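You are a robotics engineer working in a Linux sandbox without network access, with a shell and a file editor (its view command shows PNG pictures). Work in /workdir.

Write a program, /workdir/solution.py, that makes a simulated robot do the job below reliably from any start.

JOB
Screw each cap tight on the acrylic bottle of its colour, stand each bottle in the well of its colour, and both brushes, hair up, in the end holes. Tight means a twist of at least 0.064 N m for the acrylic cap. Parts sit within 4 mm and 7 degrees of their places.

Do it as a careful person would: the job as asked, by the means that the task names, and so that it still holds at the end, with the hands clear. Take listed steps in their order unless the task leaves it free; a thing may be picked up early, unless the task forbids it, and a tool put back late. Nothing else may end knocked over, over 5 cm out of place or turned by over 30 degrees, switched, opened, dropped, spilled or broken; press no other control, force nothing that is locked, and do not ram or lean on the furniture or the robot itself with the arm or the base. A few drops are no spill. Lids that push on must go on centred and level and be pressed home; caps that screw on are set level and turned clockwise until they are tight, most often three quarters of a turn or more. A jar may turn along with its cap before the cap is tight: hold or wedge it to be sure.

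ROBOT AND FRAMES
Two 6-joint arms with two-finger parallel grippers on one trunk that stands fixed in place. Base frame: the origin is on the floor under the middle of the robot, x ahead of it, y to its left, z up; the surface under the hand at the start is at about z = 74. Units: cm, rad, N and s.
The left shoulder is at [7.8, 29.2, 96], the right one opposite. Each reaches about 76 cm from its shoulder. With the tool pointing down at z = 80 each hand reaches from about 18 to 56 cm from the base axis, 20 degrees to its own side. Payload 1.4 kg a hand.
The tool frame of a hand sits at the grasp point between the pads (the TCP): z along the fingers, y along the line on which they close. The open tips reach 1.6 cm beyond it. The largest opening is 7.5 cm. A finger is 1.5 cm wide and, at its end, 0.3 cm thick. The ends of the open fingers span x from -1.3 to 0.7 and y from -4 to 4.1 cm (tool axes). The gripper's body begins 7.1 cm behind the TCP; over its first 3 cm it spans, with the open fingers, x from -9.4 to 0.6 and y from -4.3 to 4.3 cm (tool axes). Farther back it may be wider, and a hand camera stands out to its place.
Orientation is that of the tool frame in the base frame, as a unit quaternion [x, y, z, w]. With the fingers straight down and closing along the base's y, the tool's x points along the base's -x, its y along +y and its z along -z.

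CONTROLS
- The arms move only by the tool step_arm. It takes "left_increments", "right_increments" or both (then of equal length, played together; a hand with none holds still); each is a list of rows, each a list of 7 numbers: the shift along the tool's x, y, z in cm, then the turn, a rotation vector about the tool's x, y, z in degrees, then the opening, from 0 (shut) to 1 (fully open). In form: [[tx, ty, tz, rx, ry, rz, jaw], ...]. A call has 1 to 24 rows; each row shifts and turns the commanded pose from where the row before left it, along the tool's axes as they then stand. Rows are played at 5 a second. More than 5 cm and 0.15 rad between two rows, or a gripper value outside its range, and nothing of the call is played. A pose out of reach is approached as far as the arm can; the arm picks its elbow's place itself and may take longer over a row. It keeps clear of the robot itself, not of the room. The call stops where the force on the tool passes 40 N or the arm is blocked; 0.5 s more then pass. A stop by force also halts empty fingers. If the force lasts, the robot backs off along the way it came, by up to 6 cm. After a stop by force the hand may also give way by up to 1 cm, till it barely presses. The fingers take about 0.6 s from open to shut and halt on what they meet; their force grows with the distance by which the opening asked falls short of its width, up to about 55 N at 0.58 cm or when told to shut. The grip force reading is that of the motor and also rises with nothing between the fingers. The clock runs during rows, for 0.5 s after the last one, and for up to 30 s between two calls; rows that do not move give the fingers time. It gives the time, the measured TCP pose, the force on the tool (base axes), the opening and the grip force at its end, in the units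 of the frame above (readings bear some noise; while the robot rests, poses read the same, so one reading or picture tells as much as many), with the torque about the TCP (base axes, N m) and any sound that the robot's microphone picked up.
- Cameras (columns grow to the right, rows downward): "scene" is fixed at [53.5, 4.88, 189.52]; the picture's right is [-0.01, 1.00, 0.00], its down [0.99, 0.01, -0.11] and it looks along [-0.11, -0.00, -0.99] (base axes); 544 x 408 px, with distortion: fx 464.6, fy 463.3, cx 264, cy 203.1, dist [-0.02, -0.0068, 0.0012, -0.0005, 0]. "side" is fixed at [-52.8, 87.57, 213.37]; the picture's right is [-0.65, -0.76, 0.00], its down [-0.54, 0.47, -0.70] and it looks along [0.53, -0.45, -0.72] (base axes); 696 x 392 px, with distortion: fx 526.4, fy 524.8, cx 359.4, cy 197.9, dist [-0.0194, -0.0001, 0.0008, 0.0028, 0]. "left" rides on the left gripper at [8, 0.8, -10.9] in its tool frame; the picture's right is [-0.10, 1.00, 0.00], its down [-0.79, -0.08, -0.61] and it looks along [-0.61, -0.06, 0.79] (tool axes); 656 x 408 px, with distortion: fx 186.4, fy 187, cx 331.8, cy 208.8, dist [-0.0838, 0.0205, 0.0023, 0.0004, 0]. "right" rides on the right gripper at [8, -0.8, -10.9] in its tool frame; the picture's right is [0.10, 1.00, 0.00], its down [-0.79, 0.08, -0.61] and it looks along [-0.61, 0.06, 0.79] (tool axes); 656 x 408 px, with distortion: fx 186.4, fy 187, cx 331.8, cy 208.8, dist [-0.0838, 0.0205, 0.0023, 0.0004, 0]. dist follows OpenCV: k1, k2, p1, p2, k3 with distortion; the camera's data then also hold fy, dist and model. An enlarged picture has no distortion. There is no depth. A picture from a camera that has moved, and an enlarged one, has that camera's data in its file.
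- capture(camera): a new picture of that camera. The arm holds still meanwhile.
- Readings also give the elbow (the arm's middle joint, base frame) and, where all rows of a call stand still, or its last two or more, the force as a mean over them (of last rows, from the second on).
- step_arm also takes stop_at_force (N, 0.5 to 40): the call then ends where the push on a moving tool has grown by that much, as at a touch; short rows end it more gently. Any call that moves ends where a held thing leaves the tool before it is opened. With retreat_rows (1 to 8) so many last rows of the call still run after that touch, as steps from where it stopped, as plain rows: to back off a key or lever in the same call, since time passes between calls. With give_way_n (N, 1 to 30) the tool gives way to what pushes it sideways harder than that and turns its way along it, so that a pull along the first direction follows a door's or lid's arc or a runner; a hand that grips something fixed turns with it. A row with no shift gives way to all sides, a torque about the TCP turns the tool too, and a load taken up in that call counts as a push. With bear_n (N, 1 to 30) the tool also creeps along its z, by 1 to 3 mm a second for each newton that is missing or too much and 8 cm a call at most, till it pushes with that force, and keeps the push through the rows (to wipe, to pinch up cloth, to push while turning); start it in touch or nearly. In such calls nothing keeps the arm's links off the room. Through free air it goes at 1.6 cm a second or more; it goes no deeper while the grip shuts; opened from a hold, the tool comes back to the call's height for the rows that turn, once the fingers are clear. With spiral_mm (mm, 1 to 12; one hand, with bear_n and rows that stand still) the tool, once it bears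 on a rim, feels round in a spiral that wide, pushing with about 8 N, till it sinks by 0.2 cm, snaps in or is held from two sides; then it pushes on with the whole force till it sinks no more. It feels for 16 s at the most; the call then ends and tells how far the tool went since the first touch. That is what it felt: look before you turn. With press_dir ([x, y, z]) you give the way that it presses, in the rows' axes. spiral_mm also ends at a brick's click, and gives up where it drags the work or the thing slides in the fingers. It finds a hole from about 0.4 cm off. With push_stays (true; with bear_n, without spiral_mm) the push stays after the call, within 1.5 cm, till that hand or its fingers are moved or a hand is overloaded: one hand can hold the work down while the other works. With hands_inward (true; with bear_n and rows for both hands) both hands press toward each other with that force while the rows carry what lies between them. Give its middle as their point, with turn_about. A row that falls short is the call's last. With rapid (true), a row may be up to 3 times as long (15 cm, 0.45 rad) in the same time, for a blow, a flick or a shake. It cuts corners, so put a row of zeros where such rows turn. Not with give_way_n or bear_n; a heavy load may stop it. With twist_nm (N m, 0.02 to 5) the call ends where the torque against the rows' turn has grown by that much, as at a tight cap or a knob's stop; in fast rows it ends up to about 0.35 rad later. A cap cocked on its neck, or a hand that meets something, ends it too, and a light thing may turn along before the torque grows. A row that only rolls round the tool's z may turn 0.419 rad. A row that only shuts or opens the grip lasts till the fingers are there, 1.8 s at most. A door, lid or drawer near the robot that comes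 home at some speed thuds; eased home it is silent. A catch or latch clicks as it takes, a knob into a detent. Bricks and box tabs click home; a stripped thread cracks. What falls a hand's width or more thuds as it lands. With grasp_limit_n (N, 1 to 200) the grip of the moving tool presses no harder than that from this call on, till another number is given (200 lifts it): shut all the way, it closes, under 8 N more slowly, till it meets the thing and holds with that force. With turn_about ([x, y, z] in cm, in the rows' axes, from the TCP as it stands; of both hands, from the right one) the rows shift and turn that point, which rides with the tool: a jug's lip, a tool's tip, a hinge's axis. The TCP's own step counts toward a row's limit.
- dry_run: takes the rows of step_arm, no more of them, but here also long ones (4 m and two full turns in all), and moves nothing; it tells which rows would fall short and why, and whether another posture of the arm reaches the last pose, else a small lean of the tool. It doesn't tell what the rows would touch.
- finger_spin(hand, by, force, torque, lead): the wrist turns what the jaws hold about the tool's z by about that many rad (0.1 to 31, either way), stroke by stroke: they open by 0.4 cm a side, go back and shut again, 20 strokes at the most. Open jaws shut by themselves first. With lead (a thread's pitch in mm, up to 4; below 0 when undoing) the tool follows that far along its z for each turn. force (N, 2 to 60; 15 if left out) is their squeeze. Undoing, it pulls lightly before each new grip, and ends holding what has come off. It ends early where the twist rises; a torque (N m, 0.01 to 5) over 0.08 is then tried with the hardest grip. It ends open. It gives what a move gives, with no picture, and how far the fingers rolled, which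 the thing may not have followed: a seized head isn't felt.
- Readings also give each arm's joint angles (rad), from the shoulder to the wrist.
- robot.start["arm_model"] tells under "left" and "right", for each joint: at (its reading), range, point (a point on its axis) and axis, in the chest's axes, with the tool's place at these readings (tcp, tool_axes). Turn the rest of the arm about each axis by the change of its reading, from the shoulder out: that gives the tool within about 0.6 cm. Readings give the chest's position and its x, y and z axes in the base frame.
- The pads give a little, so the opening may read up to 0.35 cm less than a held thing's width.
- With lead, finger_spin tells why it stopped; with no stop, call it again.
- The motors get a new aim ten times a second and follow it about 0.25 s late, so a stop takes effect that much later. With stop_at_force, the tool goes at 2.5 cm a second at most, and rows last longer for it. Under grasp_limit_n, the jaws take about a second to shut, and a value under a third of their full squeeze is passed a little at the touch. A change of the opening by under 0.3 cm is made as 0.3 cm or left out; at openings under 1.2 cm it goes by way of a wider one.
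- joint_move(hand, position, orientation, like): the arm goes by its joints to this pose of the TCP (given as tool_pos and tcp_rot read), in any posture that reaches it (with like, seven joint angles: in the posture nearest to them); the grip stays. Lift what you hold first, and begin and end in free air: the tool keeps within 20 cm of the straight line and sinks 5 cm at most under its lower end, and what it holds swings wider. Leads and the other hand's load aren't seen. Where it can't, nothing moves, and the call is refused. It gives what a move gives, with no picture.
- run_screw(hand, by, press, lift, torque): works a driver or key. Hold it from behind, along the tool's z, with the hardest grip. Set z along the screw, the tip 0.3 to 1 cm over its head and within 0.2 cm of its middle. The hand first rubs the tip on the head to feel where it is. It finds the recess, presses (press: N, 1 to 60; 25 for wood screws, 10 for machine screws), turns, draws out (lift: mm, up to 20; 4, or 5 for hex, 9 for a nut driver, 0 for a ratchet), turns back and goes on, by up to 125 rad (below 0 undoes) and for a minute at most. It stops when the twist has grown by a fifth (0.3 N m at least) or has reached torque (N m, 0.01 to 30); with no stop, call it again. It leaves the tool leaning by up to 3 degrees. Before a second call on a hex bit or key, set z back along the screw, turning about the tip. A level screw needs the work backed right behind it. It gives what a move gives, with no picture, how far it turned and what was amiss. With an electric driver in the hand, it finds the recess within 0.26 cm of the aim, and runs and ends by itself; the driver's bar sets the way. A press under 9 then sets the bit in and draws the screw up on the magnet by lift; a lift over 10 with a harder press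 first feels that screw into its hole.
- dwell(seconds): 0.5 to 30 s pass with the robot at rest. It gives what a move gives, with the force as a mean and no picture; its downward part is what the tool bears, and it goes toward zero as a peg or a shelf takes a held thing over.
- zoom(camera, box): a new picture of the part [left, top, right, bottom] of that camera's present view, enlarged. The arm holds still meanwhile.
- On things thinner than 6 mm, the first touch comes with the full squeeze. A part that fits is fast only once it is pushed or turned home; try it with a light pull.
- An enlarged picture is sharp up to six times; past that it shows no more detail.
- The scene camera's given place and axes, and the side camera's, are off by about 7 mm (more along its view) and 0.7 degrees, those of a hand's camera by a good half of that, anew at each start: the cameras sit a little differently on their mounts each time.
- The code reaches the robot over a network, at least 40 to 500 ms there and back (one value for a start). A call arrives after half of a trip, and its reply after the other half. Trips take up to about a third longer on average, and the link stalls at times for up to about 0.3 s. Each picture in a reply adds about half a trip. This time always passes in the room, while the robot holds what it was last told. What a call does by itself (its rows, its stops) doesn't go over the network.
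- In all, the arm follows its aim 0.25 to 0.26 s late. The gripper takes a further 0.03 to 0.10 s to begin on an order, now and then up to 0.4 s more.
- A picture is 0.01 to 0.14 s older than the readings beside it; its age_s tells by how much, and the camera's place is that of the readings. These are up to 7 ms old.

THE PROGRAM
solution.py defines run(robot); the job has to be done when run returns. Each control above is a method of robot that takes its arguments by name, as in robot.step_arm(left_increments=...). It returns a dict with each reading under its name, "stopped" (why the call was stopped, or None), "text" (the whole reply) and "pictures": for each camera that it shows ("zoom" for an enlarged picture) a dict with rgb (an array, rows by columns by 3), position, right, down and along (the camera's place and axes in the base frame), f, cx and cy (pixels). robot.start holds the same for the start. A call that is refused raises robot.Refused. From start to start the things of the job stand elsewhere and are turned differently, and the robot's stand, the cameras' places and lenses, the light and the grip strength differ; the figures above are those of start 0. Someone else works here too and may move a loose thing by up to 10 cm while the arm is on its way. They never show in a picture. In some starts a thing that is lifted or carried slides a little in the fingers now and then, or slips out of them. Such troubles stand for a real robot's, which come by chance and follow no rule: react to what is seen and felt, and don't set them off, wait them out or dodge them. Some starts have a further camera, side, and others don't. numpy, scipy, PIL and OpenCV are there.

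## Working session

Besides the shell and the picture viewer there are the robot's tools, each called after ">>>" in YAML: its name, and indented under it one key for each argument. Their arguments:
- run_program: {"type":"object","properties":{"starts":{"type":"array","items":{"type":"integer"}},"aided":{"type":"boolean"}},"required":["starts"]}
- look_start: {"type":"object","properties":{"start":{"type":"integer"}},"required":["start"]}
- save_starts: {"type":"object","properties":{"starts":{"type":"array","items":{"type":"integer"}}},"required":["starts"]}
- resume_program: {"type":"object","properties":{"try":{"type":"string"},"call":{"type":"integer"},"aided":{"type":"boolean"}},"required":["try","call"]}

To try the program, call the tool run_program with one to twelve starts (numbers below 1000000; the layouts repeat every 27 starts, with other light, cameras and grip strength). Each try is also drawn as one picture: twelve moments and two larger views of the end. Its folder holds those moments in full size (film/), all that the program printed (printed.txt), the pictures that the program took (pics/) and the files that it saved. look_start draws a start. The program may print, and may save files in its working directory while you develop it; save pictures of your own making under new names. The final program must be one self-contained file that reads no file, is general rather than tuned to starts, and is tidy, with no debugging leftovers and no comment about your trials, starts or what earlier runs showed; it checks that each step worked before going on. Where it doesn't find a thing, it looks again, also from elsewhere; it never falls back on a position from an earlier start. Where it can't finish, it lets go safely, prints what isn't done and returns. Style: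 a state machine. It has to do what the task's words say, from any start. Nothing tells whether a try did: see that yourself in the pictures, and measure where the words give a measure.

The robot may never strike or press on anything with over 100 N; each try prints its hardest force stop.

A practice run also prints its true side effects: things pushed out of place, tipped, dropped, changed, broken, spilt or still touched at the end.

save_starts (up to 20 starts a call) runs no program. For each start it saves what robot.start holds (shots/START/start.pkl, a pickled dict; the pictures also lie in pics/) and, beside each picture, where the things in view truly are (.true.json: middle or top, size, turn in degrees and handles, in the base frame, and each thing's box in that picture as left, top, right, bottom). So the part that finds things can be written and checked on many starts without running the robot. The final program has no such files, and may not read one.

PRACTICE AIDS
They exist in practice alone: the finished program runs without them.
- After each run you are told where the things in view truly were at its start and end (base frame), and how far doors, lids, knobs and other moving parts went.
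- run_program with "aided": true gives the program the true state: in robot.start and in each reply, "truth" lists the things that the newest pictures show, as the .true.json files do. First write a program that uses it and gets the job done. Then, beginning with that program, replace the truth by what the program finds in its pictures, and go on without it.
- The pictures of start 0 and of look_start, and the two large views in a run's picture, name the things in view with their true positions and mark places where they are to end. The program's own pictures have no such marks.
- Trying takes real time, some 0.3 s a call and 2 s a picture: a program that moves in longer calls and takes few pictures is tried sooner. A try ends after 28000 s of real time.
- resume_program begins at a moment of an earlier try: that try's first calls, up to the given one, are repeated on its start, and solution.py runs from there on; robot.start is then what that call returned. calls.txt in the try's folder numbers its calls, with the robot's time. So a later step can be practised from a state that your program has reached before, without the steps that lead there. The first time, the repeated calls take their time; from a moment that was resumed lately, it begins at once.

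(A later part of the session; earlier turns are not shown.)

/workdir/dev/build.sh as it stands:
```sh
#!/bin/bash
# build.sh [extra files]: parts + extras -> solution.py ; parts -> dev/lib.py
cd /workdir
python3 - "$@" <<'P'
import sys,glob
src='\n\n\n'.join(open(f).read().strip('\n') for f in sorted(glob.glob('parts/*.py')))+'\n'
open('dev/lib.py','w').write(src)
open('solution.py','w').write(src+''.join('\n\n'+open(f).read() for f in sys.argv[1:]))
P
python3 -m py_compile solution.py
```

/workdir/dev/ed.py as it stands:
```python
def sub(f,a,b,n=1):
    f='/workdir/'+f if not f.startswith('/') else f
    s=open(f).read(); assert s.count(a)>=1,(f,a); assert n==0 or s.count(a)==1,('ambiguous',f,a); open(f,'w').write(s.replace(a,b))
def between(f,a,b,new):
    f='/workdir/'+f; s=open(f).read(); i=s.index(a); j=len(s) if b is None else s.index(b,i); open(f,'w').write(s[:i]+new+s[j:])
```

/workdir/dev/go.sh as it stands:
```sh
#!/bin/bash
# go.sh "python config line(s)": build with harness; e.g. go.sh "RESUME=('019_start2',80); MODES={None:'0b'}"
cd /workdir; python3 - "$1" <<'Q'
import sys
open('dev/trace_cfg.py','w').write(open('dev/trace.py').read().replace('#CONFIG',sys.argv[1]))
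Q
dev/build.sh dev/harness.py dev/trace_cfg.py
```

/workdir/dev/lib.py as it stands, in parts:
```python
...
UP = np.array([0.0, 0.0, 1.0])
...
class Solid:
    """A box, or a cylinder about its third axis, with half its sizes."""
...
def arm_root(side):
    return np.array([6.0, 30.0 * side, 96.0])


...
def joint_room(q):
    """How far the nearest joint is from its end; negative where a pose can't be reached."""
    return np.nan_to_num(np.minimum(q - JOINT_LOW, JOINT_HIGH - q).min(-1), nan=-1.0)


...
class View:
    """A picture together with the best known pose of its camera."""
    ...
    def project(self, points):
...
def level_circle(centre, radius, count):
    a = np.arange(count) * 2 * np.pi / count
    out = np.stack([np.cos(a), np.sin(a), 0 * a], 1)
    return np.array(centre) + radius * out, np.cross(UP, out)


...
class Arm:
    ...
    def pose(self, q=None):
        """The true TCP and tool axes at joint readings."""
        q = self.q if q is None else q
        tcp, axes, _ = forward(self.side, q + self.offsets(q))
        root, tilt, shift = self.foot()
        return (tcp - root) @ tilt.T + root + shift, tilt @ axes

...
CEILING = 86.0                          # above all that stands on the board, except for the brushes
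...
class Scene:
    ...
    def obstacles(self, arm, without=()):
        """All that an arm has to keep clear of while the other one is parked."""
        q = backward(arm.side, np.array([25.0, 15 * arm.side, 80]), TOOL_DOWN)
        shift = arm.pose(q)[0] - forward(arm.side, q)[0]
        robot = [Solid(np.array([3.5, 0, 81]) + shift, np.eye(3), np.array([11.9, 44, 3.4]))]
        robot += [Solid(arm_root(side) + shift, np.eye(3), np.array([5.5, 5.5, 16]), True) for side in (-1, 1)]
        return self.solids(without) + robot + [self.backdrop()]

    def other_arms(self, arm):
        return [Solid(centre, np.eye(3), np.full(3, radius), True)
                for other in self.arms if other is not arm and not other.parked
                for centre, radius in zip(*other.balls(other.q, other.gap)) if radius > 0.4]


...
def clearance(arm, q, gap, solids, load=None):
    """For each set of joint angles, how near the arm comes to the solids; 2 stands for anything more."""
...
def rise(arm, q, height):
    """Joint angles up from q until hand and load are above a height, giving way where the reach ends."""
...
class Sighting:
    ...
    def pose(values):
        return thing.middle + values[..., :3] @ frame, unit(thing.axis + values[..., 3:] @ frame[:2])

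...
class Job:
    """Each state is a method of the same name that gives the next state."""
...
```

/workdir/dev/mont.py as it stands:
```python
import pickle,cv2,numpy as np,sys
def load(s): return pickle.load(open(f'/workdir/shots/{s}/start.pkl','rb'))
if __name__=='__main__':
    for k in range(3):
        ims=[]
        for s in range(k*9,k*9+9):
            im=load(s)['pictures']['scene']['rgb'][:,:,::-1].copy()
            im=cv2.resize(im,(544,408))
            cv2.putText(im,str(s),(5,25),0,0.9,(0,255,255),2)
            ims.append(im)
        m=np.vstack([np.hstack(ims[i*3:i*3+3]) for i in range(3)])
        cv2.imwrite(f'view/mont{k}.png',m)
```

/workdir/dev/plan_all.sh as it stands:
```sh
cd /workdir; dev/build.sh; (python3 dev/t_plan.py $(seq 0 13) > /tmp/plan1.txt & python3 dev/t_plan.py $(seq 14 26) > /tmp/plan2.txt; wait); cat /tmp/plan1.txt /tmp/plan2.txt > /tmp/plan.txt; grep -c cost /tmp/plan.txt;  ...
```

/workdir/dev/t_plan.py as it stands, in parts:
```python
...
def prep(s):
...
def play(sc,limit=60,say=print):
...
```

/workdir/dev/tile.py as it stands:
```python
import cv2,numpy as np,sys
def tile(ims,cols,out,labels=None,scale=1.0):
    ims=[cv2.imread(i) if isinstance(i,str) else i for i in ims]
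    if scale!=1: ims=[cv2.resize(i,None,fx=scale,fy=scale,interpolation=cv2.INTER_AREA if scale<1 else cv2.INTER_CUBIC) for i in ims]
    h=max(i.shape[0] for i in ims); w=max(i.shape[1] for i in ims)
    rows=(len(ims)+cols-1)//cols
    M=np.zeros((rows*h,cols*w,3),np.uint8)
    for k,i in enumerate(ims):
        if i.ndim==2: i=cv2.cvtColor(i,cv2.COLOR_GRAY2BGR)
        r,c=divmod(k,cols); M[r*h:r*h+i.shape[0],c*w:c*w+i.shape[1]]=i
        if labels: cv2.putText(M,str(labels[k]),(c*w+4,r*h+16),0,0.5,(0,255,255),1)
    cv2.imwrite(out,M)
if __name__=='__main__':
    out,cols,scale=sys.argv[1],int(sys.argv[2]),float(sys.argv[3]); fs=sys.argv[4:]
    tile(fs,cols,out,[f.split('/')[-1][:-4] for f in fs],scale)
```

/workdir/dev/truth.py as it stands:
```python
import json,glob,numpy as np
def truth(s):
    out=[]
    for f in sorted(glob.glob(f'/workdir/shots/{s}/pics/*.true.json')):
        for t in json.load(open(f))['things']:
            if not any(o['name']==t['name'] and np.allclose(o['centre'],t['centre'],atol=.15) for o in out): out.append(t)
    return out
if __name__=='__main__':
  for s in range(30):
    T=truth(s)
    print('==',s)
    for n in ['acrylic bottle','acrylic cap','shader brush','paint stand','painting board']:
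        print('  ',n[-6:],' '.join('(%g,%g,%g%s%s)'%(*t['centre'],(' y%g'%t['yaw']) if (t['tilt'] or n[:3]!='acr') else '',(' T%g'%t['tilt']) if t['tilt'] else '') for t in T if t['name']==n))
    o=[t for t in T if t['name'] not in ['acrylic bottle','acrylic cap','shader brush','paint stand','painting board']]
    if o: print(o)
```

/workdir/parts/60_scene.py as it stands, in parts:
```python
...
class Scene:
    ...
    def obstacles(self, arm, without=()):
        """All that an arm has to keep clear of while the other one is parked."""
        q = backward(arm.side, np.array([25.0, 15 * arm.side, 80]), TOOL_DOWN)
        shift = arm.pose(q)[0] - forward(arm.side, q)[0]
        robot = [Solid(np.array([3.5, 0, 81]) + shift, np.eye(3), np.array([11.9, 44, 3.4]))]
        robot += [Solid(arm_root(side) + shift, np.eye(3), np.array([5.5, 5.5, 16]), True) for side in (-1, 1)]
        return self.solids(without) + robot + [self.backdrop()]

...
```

```bash
cd /workdir && grep -B1 -A1 TROUBLE /tmp/plan.txt | cut -c1-150; sed -n '/== start 6/,/time/p' /tmp/plan.txt; sed -n '/== start 0/,/time/p' /tmp/plan.txt
```

```text
     brushNone l cost 5.47 lean 20 th 70 from [31.   3.3 76.3] -> [48.  18.3 75.2] 
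     TROUBLE no free way for the left arm
     brushNone l cost 5.97 lean 15 th 75 from [35.8  3.3 76.3] -> [ 48.  -12.3  75.2] 
--
     brushNone l cost 5.47 lean 20 th 70 from [31.   3.3 76.3] -> [48.  18.3 75.2] 
     TROUBLE no free way for the left arm
     brushNone l cost 5.97 lean 15 th 75 from [35.8  3.3 76.3] -> [ 48.  -12.3  75.2] 
--
     brushNone l cost 5.47 lean 20 th 70 from [31.   3.3 76.3] -> [48.  18.3 75.2] 
     TROUBLE no free way for the left arm
     brushNone l cost 5.97 lean 15 th 75 from [35.8  3.3 76.3] -> [ 48.  -12.3  75.2] 
--
     bottle3 r cost 5.20 lean 40 th 50 from [ 24.   -12.    76.35] -> [ 42.  -16.   74.6] 
     TROUBLE no free way for the right arm
     bottle3 r cost 6.74 lean 40 th 50 from [ 24.   -12.    76.35] -> [ 42.  -16.   74.6] 
     TROUBLE no free way for the right arm
     bottle3 r cost 5.80 lean 40 th 50 from [ 24.   -12.    76.35] -> [ 42.  -16.   74.6] 
     TROUBLE no free way for the right arm
     bottle3 r cost 6.42 lean 40 th 50 from [ 24.   -12.    76.35] -> [ 42.  -16.   74.6] 
     TROUBLE no free way for the right arm
     bottle3 r cost 6.87 lean 40 th 50 from [ 24.   -12.    76.35] -> [ 42.  -16.   74.6] 
     TROUBLE no free way for the right arm
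     bottle3 r cost 9.84 lean 20 th -70 from [ 24.   -12.    76.35] -> [ 32.   -17.59  76.35] LYING
     TROUBLE no free way for the right arm
     cap4 l cost 2.05 lean 5 th -5 from [20.6 40.  75.6] -> [27.   -5.4  82.92] ONTO
--
     brushNone l cost 6.02 lean 15 th 75 from [31.  -1.7 76.3] -> [48.  13.3 75.2] 
     TROUBLE no free way for the left arm
     brushNone l cost 6.74 lean 21 th 75 from [35.8 -1.7 76.3] -> [ 48.  -17.3  75.2] 
--
     bottle2 r cost 3.02 lean 35 th 55 from [ 41.  -38.5  75.7] -> [ 46.  -16.   74.6] 
     TROUBLE no free way for the right arm
     cap2 l cost 6.45 lean 20 th 20 from [46.  27.8 75.6] -> [ 34.  -14.   74.6] 
--
     brushNone l cost 5.37 lean 25 th 65 from [31.   8.3 76.3] -> [48.  23.3 75.2] 
     TROUBLE no free way for the left arm
     brushNone l cost 5.45 lean 25 th 65 from [35.8  8.3 76.3] -> [48.  -7.3 75.2] 
--
     cap2 l cost 5.37 lean 35 th 35 from [37.2 36.1 75.6] -> [ 44.  -18.   74.6] 
     TROUBLE no free way for the left arm
     cap2 l cost 6.03 lean 5 th 5 from [37.2 36.1 75.6] -> [40.  12.  74.6] 
--
     cap4 l cost 4.99 lean 30 th 30 from [37.  35.7 75.6] -> [ 39.  -20.   74.6] 
     TROUBLE no free way for the left arm
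     cap4 l cost 5.38 lean 20 th 20 from [37.  35.7 75.6] -> [ 45.  -10.   74.6] 
--
     bottle4 r cost 3.39 lean 30 th 60 from [ 41.  -52.8  75.8] -> [ 49.  -39.   74.6] 
     TROUBLE no free way for the right arm
     cap4 l cost 5.47 lean 0 th -0 from [49.5 13.5 75.6] -> [43.   7.  74.6] 
--
     brushNone l cost 6.02 lean 15 th 75 from [31.  -1.7 76.3] -> [48.  13.3 75.2] 
     TROUBLE no free way for the left arm
     brushNone l cost 6.74 lean 21 th 75 from [35.8 -1.7 76.3] -> [ 48.  -17.3  75.2] 
--
     bottle0 r cost 2.15 lean 40 th 40 from [63.9 -6.1 79. ] -> [ 43.  -35.   74.6] 
     TROUBLE no free way for the right arm
     cap0 r cost 1.73 lean 0 th -0 from [ 31.7 -39.2  75.6] -> [ 43.   -35.    82.93] ONTO
--
     bottle0 l cost 3.01 lean 40 th 40 from [43.   26.   79.52] -> [ 53.  -12.8  75.2] 
     TROUBLE no free way for the left arm
     bottle0 l cost 3.16 lean 40 th 40 from [43.   26.   79.52] -> [ 53.  -12.8  75.2] 
     TROUBLE no free way for the left arm
     bottle0 l cost 4.20 lean 5 th -5 from [43.   26.   79.52] -> [39.  12.  74.6] 
--
     brushNone l cost 6.05 lean 15 th 75 from [26.  -1.7 76.3] -> [43.  13.3 75.2] 
     TROUBLE no free way for the left arm
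     brushNone l cost 6.16 lean 15 th 75 from [30.8 -1.7 76.3] -> [ 43.  -17.3  75.2] 
--
     bottle0 l cost 2.64 lean 35 th 35 from [40.   22.   79.52] -> [ 48.  -12.8  75.2] 
     TROUBLE no free way for the left arm
     bottle0 l cost 3.29 lean 0 th -0 from [40.   22.   79.52] -> [34.  16.  74.6] 
--
     brushNone l cost 6.02 lean 15 th 75 from [31.  -1.7 76.3] -> [48.  13.3 75.2] 
     TROUBLE no free way for the left arm
     brushNone l cost 6.74 lean 21 th 75 from [35.8 -1.7 76.3] -> [ 48.  -17.3  75.2] 
--
     brushNone r cost 9.55 lean 20 th -70 from [ 26.  -11.7  76.3] -> [ 43.  -27.3  75.2] 
     TROUBLE no free way for the right arm
     brushNone r cost 9.68 lean 20 th -70 from [ 26.  -11.7  76.3] -> [ 43.  -27.3  75.2] 
     TROUBLE no free way for the right arm
     brushNone r cost 11.06 lean 20 th -70 from [ 26.  -11.7  76.3] -> [ 43.  -27.3  75.2] 
     TROUBLE no free way for the right arm
     brushNone l cost 11.01 lean 18 th 80 from [ 26.  -11.7  76.3] -> [43.   3.3 75.2] 
--
     brushNone l cost 6.05 lean 15 th 75 from [26.  -1.7 76.3] -> [43.  13.3 75.2] 
     TROUBLE no free way for the left arm
     brushNone l cost 6.16 lean 15 th 75 from [30.8 -1.7 76.3] -> [ 43.  -17.3  75.2] 
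--
     bottle3 r cost 2.24 lean 30 th 30 from [22.4 27.2 79. ] -> [ 33.  -21.   74.6] 
     TROUBLE no free way for the right arm
     bottle3 r cost 2.30 lean 30 th 30 from [22.4 27.2 79. ] -> [ 33.  -21.   74.6] 
     TROUBLE no free way for the right arm
     bottle3 r cost 2.56 lean 35 th 35 from [22.4 27.2 79. ] -> [ 33.  -21.   74.6] 
     TROUBLE no free way for the right arm
     cap3 r cost 2.19 lean 0 th -0 from [ 40.1 -27.   75.6] -> [ 33.   -21.    82.93] ONTO
== start 6 [37.6  8.  74.6] 0.0
     bottle0 l cost 1.59 lean 0 th -0 from [48.9 15.6 79. ] -> [42.  32.  74.6] 
     cap0 r cost 4.34 lean 0 th -0 from [ 24.3 -21.1  75.6] -> [30.   0.  74.6] 
     cap0 l cost 1.75 lean 0 th -0 from [30.    0.   75.66] -> [42.   32.   82.93] ONTO
     cap1 l cost 3.82 lean 10 th -10 from [ 31.  -17.3  75.6] -> [32.6  34.3  82.92] ONTO
     cap2 l cost 3.23 lean 10 th -10 from [39.4 39.6 75.6] -> [ 31.5  -12.6   82.92] ONTO
     bottle3 l cost 8.58 lean 0 th 90 from [31.7 55.2 75.7] -> [24.   -7.59 76.35] LYING
     bottle3 r cost 5.20 lean 40 th 50 from [ 24.   -12.    76.35] -> [ 42.  -16.   74.6] 
     TROUBLE no free way for the right arm
     bottle3 r cost 6.74 lean 40 th 50 from [ 24.   -12.    76.35] -> [ 42.  -16.   74.6] 
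     TROUBLE no free way for the right arm
     bottle3 r cost 5.80 lean 40 th 50 from [ 24.   -12.    76.35] -> [ 42.  -16.   74.6] 
     TROUBLE no free way for the right arm
     bottle3 r cost 6.42 lean 40 th 50 from [ 24.   -12.    76.35] -> [ 42.  -16.   74.6] 
     TROUBLE no free way for the right arm
     bottle3 r cost 6.87 lean 40 th 50 from [ 24.   -12.    76.35] -> [ 42.  -16.   74.6] 
     TROUBLE no free way for the right arm
     bottle3 r cost 9.84 lean 20 th -70 from [ 24.   -12.    76.35] -> [ 32.   -17.59  76.35] LYING
     TROUBLE no free way for the right arm
     cap4 l cost 2.05 lean 5 th -5 from [20.6 40.  75.6] -> [27.   -5.4  82.92] ONTO
     bottle0 l cost 1.55 lean 5 th 5 from [42.   32.   79.52] -> [38.  -2.8 75.2] 
     bottle1 l cost 1.50 lean 0 th -0 from [32.6  34.3  79.52] -> [38.   2.6 75.2] 
     bottle2 r cost 1.60 lean 10 th 10 from [ 31.5  -12.6   79.52] -> [38.   8.  75.2] 
     bottle4 l cost 1.45 lean 0 th -0 from [27.   -5.4  79.52] -> [38.  18.8 75.2] 
     brushNone l cost 5.73 lean 25 th 65 from [21.   8.3 76.3] -> [38.  -7.3 75.2] 
     brushNone l cost 7.58 lean 30 th 60 from [25.8  8.3 76.3] -> [38.  23.3 75.2] 
NONE Not done: the cap on the bottle of well 4 is not tight.
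NONE Not done: the bottle of well 4 is not in its place.
   time 28.6 n 19
== start 0 [47.6  3.  74.6] 0.0
     cap0 l cost 4.68 lean 30 th 30 from [54.3 -5.1 75.6] -> [52.  27.  74.6] 
     cap0 l cost 1.78 lean 0 th -0 from [52.   27.   75.66] -> [47.3  35.9  82.92] ONTO
     bottle1 l cost 5.58 lean 25 th 65 from [39.6 49.9 75.7] -> [ 32.  -13.   74.6] 
     cap1 r cost 1.71 lean 0 th -0 from [ 49.6 -29.9  75.6] -> [ 32.   -13.    82.93] ONTO
     bottle2 r cost 1.38 lean 0 th -0 from [ 32.7 -36.3  79. ] -> [ 44.  -21.   74.6] 
     cap2 l cost 4.23 lean 0 th -0 from [40.3 18.3 75.6] -> [40.  -5.  74.6] 
     cap2 r cost 1.65 lean 0 th -0 from [40.   -5.   75.66] -> [ 44.   -21.    82.93] ONTO
     bottle3 l cost 1.53 lean 15 th 15 from [55.5 17.2 79. ] -> [46.  27.  74.6] 
     cap3 r cost 4.65 lean 0 th -0 from [ 34.  -20.2  75.6] -> [40.  -5.  74.6] 
     cap3 l cost 1.79 lean 5 th 5 from [40.   -5.   75.66] -> [46.   27.   82.93] ONTO
     make room True ['the bottle of well 5', 'the cap of well 5']
     bottle3 l cost 1.20 lean 0 th -0 from [46.   27.   79.52] -> [38.  33.  74.6] 
     cap4 l cost 3.34 lean 30 th 30 from [60.1 22.9 75.5] -> [52.  27.  74.6] 
     cap4 l cost 4.25 lean 0 th -0 from [52.   27.   75.66] -> [40.  -5.  74.6] 
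     cap4 r cost 1.65 lean 0 th -0 from [40.   -5.   75.66] -> [ 39.   -31.    82.92] ONTO
     bottle0 l cost 2.22 lean 25 th 25 from [47.3  35.9  79.52] -> [48.  -7.8 75.2] 
     bottle1 r cost 1.77 lean 10 th 10 from [ 32.   -13.    79.52] -> [48.  -2.4 75.2] 
     bottle2 r cost 1.95 lean 20 th 20 from [ 44.   -21.    79.52] -> [48.   3.  75.2] 
     bottle3 l cost 1.57 lean 0 th -0 from [38.   33.   79.52] -> [48.   8.4 75.2] 
     bottle4 r cost 3.35 lean 0 th -0 from [ 39.   -31.    79.52] -> [ 34.  -15.   74.6] 
     bottle4 l cost 2.02 lean 20 th 20 from [ 34.   -15.    79.52] -> [48.  13.8 75.2] 
     brushNone l cost 5.47 lean 20 th 70 from [31.   3.3 76.3] -> [48.  18.3 75.2] 
     TROUBLE no free way for the left arm
     brushNone l cost 5.97 lean 15 th 75 from [35.8  3.3 76.3] -> [ 48.  -12.3  75.2] 
   time 24.7 n 22
```

```bash
cd /workdir && cat > dev/t_route.py <<'E'
import sys; sys.path.insert(0,'/workdir/dev')
import t_plan
from t_plan import *
_route=route
def route2(scene,arm,goal):
    try: return _route(scene,arm,goal)
    except Trouble:
        solids=scene.obstacles(arm)+scene.other_arms(arm)
        here,there=clearance(arm,np.array([arm.q,goal]),arm.opening,solids,arm.load)
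        print('       ROUTE load',arm.load is not None,'here %.2f there %.2f'%(here,there),arm.pose()[0],arm.pose(goal)[0],'room',joint_room(arm.q).round(2),joint_room(goal).round(2),arm.q,goal)
        for extra in (0,2,5):
            up,down=rise(arm,arm.q,CEILING+extra),rise(arm,goal,CEILING+extra)
            def worst(p):
                if p is None: return None
                c=[clearance(arm,p,arm.opening,[s],arm.load) for s in solids]; i=np.argmin([x.min() for x in c])
                return '%.2f at %d/%d solid %s'%(c[i].min(),c[i].argmin(),len(p),solids[i].centre)
            print('         extra',extra,'up',worst(up),'down',worst(down))
        raise
t_plan.route=route2
for s in map(int,sys.argv[1:]):
    print('== start',s); play(prep(s),say=lambda *a: None)
E
(python3 dev/t_route.py 0 6 10 13 > /tmp/r1.txt & python3 dev/t_route.py 14 18 20 23 25 > /tmp/r2.txt; wait); cat /tmp/r1.txt /tmp/r2.txt | uniq | cut -c1-220
```

```text
== start 0
     make room True ['the bottle of well 5', 'the cap of well 5']
       ROUTE load False here 1.81 there 2.00 [44.74 20.18 84.57] [ 6.   55.09 99.98] room 0.38 0.14 [ 0.1   0.35  2.68 -1.08  1.18 -0.15] [-1.57  0.08  1.66  1.4   1.57  0.  ]
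         extra 0 up -1.53 at 8/10 solid [ 6.05 29.93 95.99] down 2.00 at 0/2 solid [ 0.  0. 24.]
         extra 2 up -1.58 at 8/12 solid [ 6.05 29.93 95.99] down 2.00 at 0/2 solid [ 0.  0. 24.]
         extra 5 up -1.62 at 8/15 solid [ 6.05 29.93 95.99] down 2.00 at 0/2 solid [ 0.  0. 24.]
== start 6
       ROUTE load False here 2.00 there -1.51 [  6.   -55.09  99.98] [ 24.   -14.3   88.12] room 0.14 0.37 [-1.57  0.08  1.66  1.4   1.57  0.  ] [ 0.09 -0.13  2.66  0.52  0.87  1.69]
         extra 0 up 2.00 at 0/2 solid [ 0.  0. 24.] down -1.51 at 0/2 solid [  6.05 -29.93  95.99]
         extra 2 up 2.00 at 0/2 solid [ 0.  0. 24.] down -1.51 at 0/4 solid [  6.05 -29.93  95.99]
         extra 5 up 2.00 at 0/2 solid [ 0.  0. 24.] down -2.13 at 6/7 solid [  6.05 -29.93  95.99]
       ROUTE load False here 2.00 there -1.51 [  6.   -55.09  99.98] [ 24.   -14.3   88.12] room 0.14 0.37 [-1.57  0.08  1.66  1.4   1.57  0.  ] [ 0.09 -0.13  2.66  0.52  0.87  1.69]
         extra 0 up 2.00 at 0/2 solid [ 0.  0. 24.] down -1.51 at 0/2 solid [  6.05 -29.93  95.99]
         extra 2 up 2.00 at 0/2 solid [ 0.  0. 24.] down -1.51 at 0/4 solid [  6.05 -29.93  95.99]
         extra 5 up 2.00 at 0/2 solid [ 0.  0. 24.] down -2.13 at 6/7 solid [  6.05 -29.93  95.99]
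       ROUTE load False here 2.00 there -1.51 [  6.   -55.09  99.98] [ 24.   -14.3   88.12] room 0.14 0.37 [-1.57  0.08  1.66  1.4   1.57  0.  ] [ 0.09 -0.13  2.66  0.52  0.87  1.69]
         extra 0 up 2.00 at 0/2 solid [ 0.  0. 24.] down -1.51 at 0/2 solid [  6.05 -29.93  95.99]
         extra 2 up 2.00 at 0/2 solid [ 0.  0. 24.] down -1.51 at 0/4 solid [  6.05 -29.93  95.99]
         extra 5 up 2.00 at 0/2 solid [ 0.  0. 24.] down -2.13 at 6/7 solid [  6.05 -29.93  95.99]
       ROUTE load False here 2.00 there -1.51 [  6.   -55.09  99.98] [ 24.   -14.3   88.12] room 0.14 0.37 [-1.57  0.08  1.66  1.4   1.57  0.  ] [ 0.09 -0.13  2.66  0.52  0.87  1.69]
         extra 0 up 2.00 at 0/2 solid [ 0.  0. 24.] down -1.51 at 0/2 solid [  6.05 -29.93  95.99]
         extra 2 up 2.00 at 0/2 solid [ 0.  0. 24.] down -1.51 at 0/4 solid [  6.05 -29.93  95.99]
         extra 5 up 2.00 at 0/2 solid [ 0.  0. 24.] down -2.13 at 6/7 solid [  6.05 -29.93  95.99]
       ROUTE load False here 2.00 there -1.51 [  6.   -55.09  99.98] [ 24.   -14.3   88.12] room 0.14 0.37 [-1.57  0.08  1.66  1.4   1.57  0.  ] [ 0.09 -0.13  2.66  0.52  0.87  1.69]
         extra 0 up 2.00 at 0/2 solid [ 0.  0. 24.] down -1.51 at 0/2 solid [  6.05 -29.93  95.99]
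         extra 2 up 2.00 at 0/2 solid [ 0.  0. 24.] down -1.51 at 0/4 solid [  6.05 -29.93  95.99]
         extra 5 up 2.00 at 0/2 solid [ 0.  0. 24.] down -2.13 at 6/7 solid [  6.05 -29.93  95.99]
       ROUTE load False here 1.16 there 0.73 [ 24.   -13.12  87.74] [ 24.   -13.12  80.01] room 0.71 0.54 [ 0.71 -0.12  2.34  0.68  1.3  -0.83] [ 0.71  0.08  2.52  0.3   1.3  -0.83]
         extra 0 up 1.16 at 0/2 solid [  6.05 -29.93  95.99] down -0.65 at 3/9 solid [  6.05 -29.93  95.99]
         extra 2 up 1.16 at 0/4 solid [  6.05 -29.93  95.99] down -0.65 at 3/11 solid [  6.05 -29.93  95.99]
         extra 5 up 1.16 at 0/7 solid [  6.05 -29.93  95.99] down -0.64 at 3/14 solid [  6.05 -29.93  95.99]
== start 10
       ROUTE load False here 1.00 there 2.00 [ 42.91 -16.83  82.44] [  6.   -55.09  99.98] room 0.49 0.14 [ 0.37  0.27  2.57 -0.66  1.66  0.06] [-1.57  0.08  1.66  1.4   1.57  0.  ]
         extra 0 up -0.31 at 7/8 solid [  6.05 -29.93  95.99] down 2.00 at 0/2 solid [ 0.  0. 24.]
         extra 2 up -0.48 at 8/10 solid [  6.05 -29.93  95.99] down 2.00 at 0/2 solid [ 0.  0. 24.]
         extra 5 up -0.46 at 8/13 solid [  6.05 -29.93  95.99] down 2.00 at 0/2 solid [ 0.  0. 24.]
       ROUTE load False here 0.62 there 2.00 [44.86 25.11 84.89] [ 6.   55.09 99.98] room 0.44 0.14 [-0.06  0.26  2.62 -0.79  1.04 -0.27] [-1.57  0.08  1.66  1.4   1.57  0.  ]
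         extra 0 up -0.98 at 7/8 solid [ 6.05 29.93 95.99] down 2.00 at 0/2 solid [ 0.  0. 24.]
         extra 2 up -0.98 at 7/10 solid [ 6.05 29.93 95.99] down 2.00 at 0/2 solid [ 0.  0. 24.]
         extra 5 up -0.97 at 7/13 solid [ 6.05 29.93 95.99] down 2.00 at 0/2 solid [ 0.  0. 24.]
== start 13
       ROUTE load False here 0.72 there 1.20 [35.22 34.67 87.71] [35.22 34.67 79.44] room 0.68 0.51 [-0.1  -0.09  2.38  0.37  1.78  0.38] [-0.1   0.15  2.54 -0.04  1.78  0.38]
         extra 0 up 0.72 at 0/2 solid [ 6.05 29.93 95.99] down -0.62 at 5/10 solid [ 6.05 29.93 95.99]
         extra 2 up 0.72 at 0/4 solid [ 6.05 29.93 95.99] down -0.65 at 5/12 solid [ 6.05 29.93 95.99]
         extra 5 up 0.72 at 0/7 solid [ 6.05 29.93 95.99] down -0.62 at 5/15 solid [ 6.05 29.93 95.99]
== start 14
       ROUTE load False here 1.09 there 2.00 [ 45.74 -38.13  82.15] [  6.   -55.09  99.98] room 0.47 0.14 [-0.18  0.35  2.58 -0.85  1.65  0.04] [-1.57  0.08  1.66  1.4   1.57  0.  ]
         extra 0 up -0.24 at 9/10 solid [  6.05 -29.93  95.99] down 2.00 at 0/2 solid [ 0.  0. 24.]
         extra 2 up -0.58 at 10/12 solid [  6.05 -29.93  95.99] down 2.00 at 0/2 solid [ 0.  0. 24.]
         extra 5 up -0.54 at 10/15 solid [  6.05 -29.93  95.99] down 2.00 at 0/2 solid [ 0.  0. 24.]
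== start 18
       ROUTE load False here 0.73 there 2.00 [ 40.58 -34.35  81.79] [  6.   -55.09  99.98] room 0.55 0.14 [-0.09  0.16  2.5  -0.22  1.68  0.13] [-1.57  0.08  1.66  1.4   1.57  0.  ]
         extra 0 up -0.04 at 5/7 solid [  6.05 -29.93  95.99] down 2.00 at 0/2 solid [ 0.  0. 24.]
         extra 2 up -0.05 at 5/9 solid [  6.05 -29.93  95.99] down 2.00 at 0/2 solid [ 0.  0. 24.]
         extra 5 up -0.06 at 5/12 solid [  6.05 -29.93  95.99] down 2.00 at 0/2 solid [ 0.  0. 24.]
== start 20
       ROUTE load False here -0.00 there 1.05 [40.49 26.   87.63] [40.49 26.   83.19] room 0.66 0.57 [ 0.15 -0.02  2.4   0.07  1.67  0.11] [ 0.15  0.11  2.49 -0.15  1.67  0.11]
         extra 0 up -0.00 at 0/2 solid [ 6.05 29.93 95.99] down -0.25 at 4/6 solid [ 6.05 29.93 95.99]
         extra 2 up -0.00 at 0/4 solid [ 6.05 29.93 95.99] down -0.30 at 4/8 solid [ 6.05 29.93 95.99]
         extra 5 up -0.00 at 0/7 solid [ 6.05 29.93 95.99] down -0.26 at 4/11 solid [ 6.05 29.93 95.99]
       ROUTE load False here -0.00 there 1.05 [40.49 26.   87.63] [40.49 26.   83.19] room 0.66 0.57 [ 0.15 -0.02  2.4   0.07  1.67  0.11] [ 0.15  0.11  2.49 -0.15  1.67  0.11]
         extra 0 up -0.00 at 0/2 solid [ 6.05 29.93 95.99] down -0.25 at 4/6 solid [ 6.05 29.93 95.99]
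         extra 2 up -0.00 at 0/4 solid [ 6.05 29.93 95.99] down -0.30 at 4/8 solid [ 6.05 29.93 95.99]
         extra 5 up -0.00 at 0/7 solid [ 6.05 29.93 95.99] down -0.26 at 4/11 solid [ 6.05 29.93 95.99]
== start 23
       ROUTE load False here 1.25 there 1.62 [ 25.97 -13.32  87.74] [ 25.97 -13.32  80.06] room 0.76 0.59 [ 0.65 -0.06  2.29  0.69  1.3  -0.87] [ 0.65  0.13  2.46  0.32  1.3  -0.87]
         extra 0 up 1.25 at 0/2 solid [  6.05 -29.93  95.99] down 0.13 at 5/9 solid [  6.05 -29.93  95.99]
         extra 2 up 1.25 at 0/4 solid [  6.05 -29.93  95.99] down 0.15 at 5/11 solid [  6.05 -29.93  95.99]
         extra 5 up 1.25 at 0/7 solid [  6.05 -29.93  95.99] down 0.16 at 5/14 solid [  6.05 -29.93  95.99]
       ROUTE load False here 1.25 there 1.62 [ 25.97 -13.32  87.74] [ 25.97 -13.32  80.06] room 0.76 0.59 [ 0.65 -0.06  2.29  0.69  1.3  -0.87] [ 0.65  0.13  2.46  0.32  1.3  -0.87]
         extra 0 up 1.25 at 0/2 solid [  6.05 -29.93  95.99] down 0.13 at 5/9 solid [  6.05 -29.93  95.99]
         extra 2 up 1.25 at 0/4 solid [  6.05 -29.93  95.99] down 0.15 at 5/11 solid [  6.05 -29.93  95.99]
         extra 5 up 1.25 at 0/7 solid [  6.05 -29.93  95.99] down 0.16 at 5/14 solid [  6.05 -29.93  95.99]
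       ROUTE load False here 1.25 there 1.62 [ 25.97 -13.32  87.74] [ 25.97 -13.32  80.06] room 0.76 0.59 [ 0.65 -0.06  2.29  0.69  1.3  -0.87] [ 0.65  0.13  2.46  0.32  1.3  -0.87]
         extra 0 up 1.25 at 0/2 solid [  6.05 -29.93  95.99] down 0.13 at 5/9 solid [  6.05 -29.93  95.99]
         extra 2 up 1.25 at 0/4 solid [  6.05 -29.93  95.99] down 0.15 at 5/11 solid [  6.05 -29.93  95.99]
         extra 5 up 1.25 at 0/7 solid [  6.05 -29.93  95.99] down 0.16 at 5/14 solid [  6.05 -29.93  95.99]
== start 25
       ROUTE load True here 2.00 there 0.57 [ 32.7  -20.83  91.86] [ 32.7  -20.83  83.61] room 0.79 0.64 [ 0.46 -0.12  2.2   0.75  2.    0.92] [0.46 0.04 2.41 0.38 2.   0.92]
         extra 0 up 2.00 at 0/2 solid [ 0.  0. 24.] down 0.09 at 2/10 solid [  6.05 -29.93  95.99]
         extra 2 up 2.00 at 0/4 solid [ 0.  0. 24.] down 0.10 at 2/12 solid [  6.05 -29.93  95.99]
         extra 5 up 2.00 at 0/7 solid [ 0.  0. 24.] down 0.11 at 2/15 solid [  6.05 -29.93  95.99]
       ROUTE load True here 2.00 there 0.57 [ 32.7  -20.83  91.86] [ 32.7  -20.83  83.61] room 0.79 0.64 [ 0.46 -0.12  2.2   0.75  2.    0.92] [0.46 0.04 2.41 0.38 2.   0.92]
         extra 0 up 2.00 at 0/2 solid [ 0.  0. 24.] down 0.09 at 2/10 solid [  6.05 -29.93  95.99]
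         extra 2 up 2.00 at 0/4 solid [ 0.  0. 24.] down 0.10 at 2/12 solid [  6.05 -29.93  95.99]
         extra 5 up 2.00 at 0/7 solid [ 0.  0. 24.] down 0.11 at 2/15 solid [  6.05 -29.93  95.99]
       ROUTE load False here 0.65 there 2.00 [ 32.42 -23.16  81.99] [  6.   -55.09  99.98] room 0.61 0.14 [ 0.04  0.1   2.44  0.39  0.99 -1.2 ] [-1.57  0.08  1.66  1.4   1.57  0.  ]
         extra 0 up 0.11 at 4/7 solid [  6.05 -29.93  95.99] down 2.00 at 0/2 solid [ 0.  0. 24.]
         extra 2 up 0.14 at 4/9 solid [  6.05 -29.93  95.99] down 2.00 at 0/2 solid [ 0.  0. 24.]
         extra 5 up 0.15 at 4/12 solid [  6.05 -29.93  95.99] down 2.00 at 0/2 solid [ 0.  0. 24.]
```

```bash
cd /workdir && python3 - <<'E'
import sys; sys.path.insert(0,'/workdir/dev')
from ld import *
st=load(0)
ims=[]
for cam in('side','scene'):
    v=View(st['pictures'][cam]); im=cv2.resize(v.rgb[:,:,::-1],None,fx=2,fy=2,interpolation=cv2.INTER_CUBIC)
    for side in(1,-1):
        for z in (84,90,96,102):
            p=level_circle(arm_root(side)*[1,1,0]+[0,0,z],5.5,40)[0]
            for x in v.project(p): cv2.circle(im,tuple((x*2+.5).round().astype(int)),1,(0,255,0),-1)
    ims.append(im)
cv2.imwrite('view/a.png',np.vstack([ims[0][150:784,200:1288],ims[1][0:816,0:1088][100:700]]))
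E
```

```text
(no output)
```

View /workdir/view/a.png

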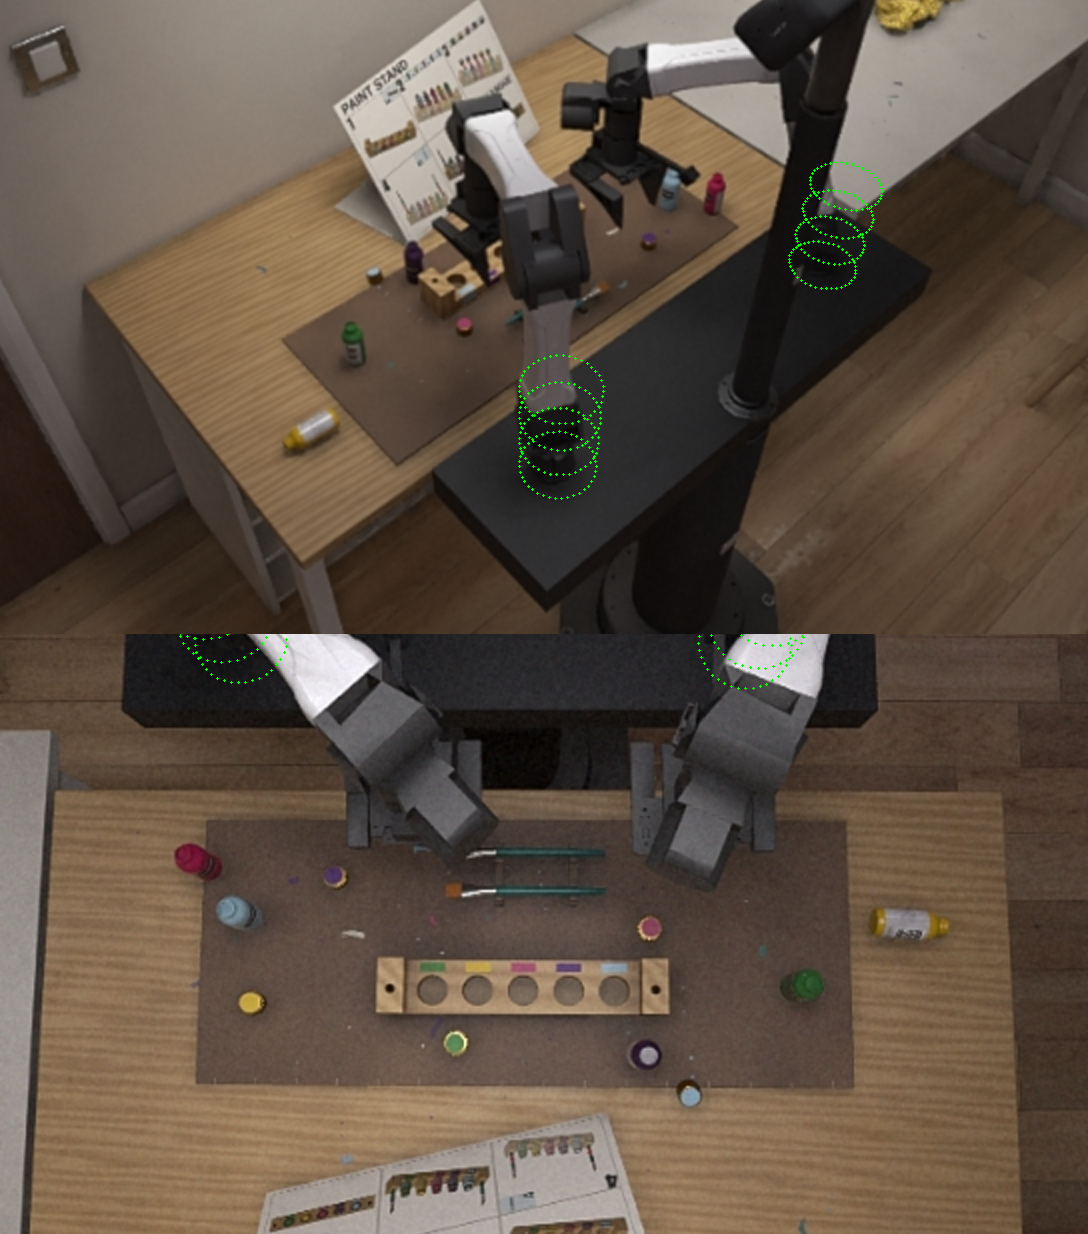

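```bash
cd /workdir && cat > /tmp/e3.py <<'E'
import sys; sys.path.insert(0,'/workdir/dev')
from ed import *
sub('parts/60_scene.py','''        robot += [Solid(arm_root(side) + shift, np.eye(3), np.array([5.5, 5.5, 16]), True) for side in (-1, 1)]
''','''        robot += [Solid(arm_root(side) + shift - 12 * UP, np.eye(3), np.array([5.5, 5.5, height]), True)
                  for side, height in ((arm.side, 17), (-arm.side, 28))]
''')
E
python3 /tmp/e3.py; bash dev/plan_all.sh; grep brush /tmp/plan.txt | awk '{print $2,$6,$8}' | sort | uniq -c | sort -rn | head -30
```

```text
514
0      make room True ['the bottle of well 5', 'the cap of well 5']
4      make room True ['the bottle of well 4', 'the cap of well 4']
4      make room True ['the bottle of well 5', 'the cap of well 5']
6      bottle3 l cost 6.95 lean 0 th 90 from [31.7 55.2 75.7] -> [24.   -7.59 76.35] LYING
6      make room True ['the bottle of well 4', 'the cap of well 4']
16      bottle4 r cost 6.49 lean 5 th 95 from [ 51.1 -53.3  75.8] -> [ 39.   -28.59  76.35] LYING
24      make room True ['the bottle of well 3', 'the cap of well 3']
 23.9/22 16.1/19 15.6/19 14.2/20 24.8/19 16.3/20 18.6/17 11.8/17 13.3/19 13.5/18 13.8/18 14.0/19 13.3/21 15.0/19 15.4/19 18.6/19 22.2/23 13.8/19 12.5/19 14.7/20 14.5/19 14.9/19 13.2/18 7.5/15 22.6/20 14.8/19 14.6/18
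     12 l 25 65
     12 l 15 75
     11 l 18 80
      7 l 21 75
      5 l 20 70
      4 r 25 65
      2 l 25 70
      1 r 20 -70
```

```bash
cd /workdir
dev/go.sh "MODES={None:'1b'}"
```

```text
(no output)
```

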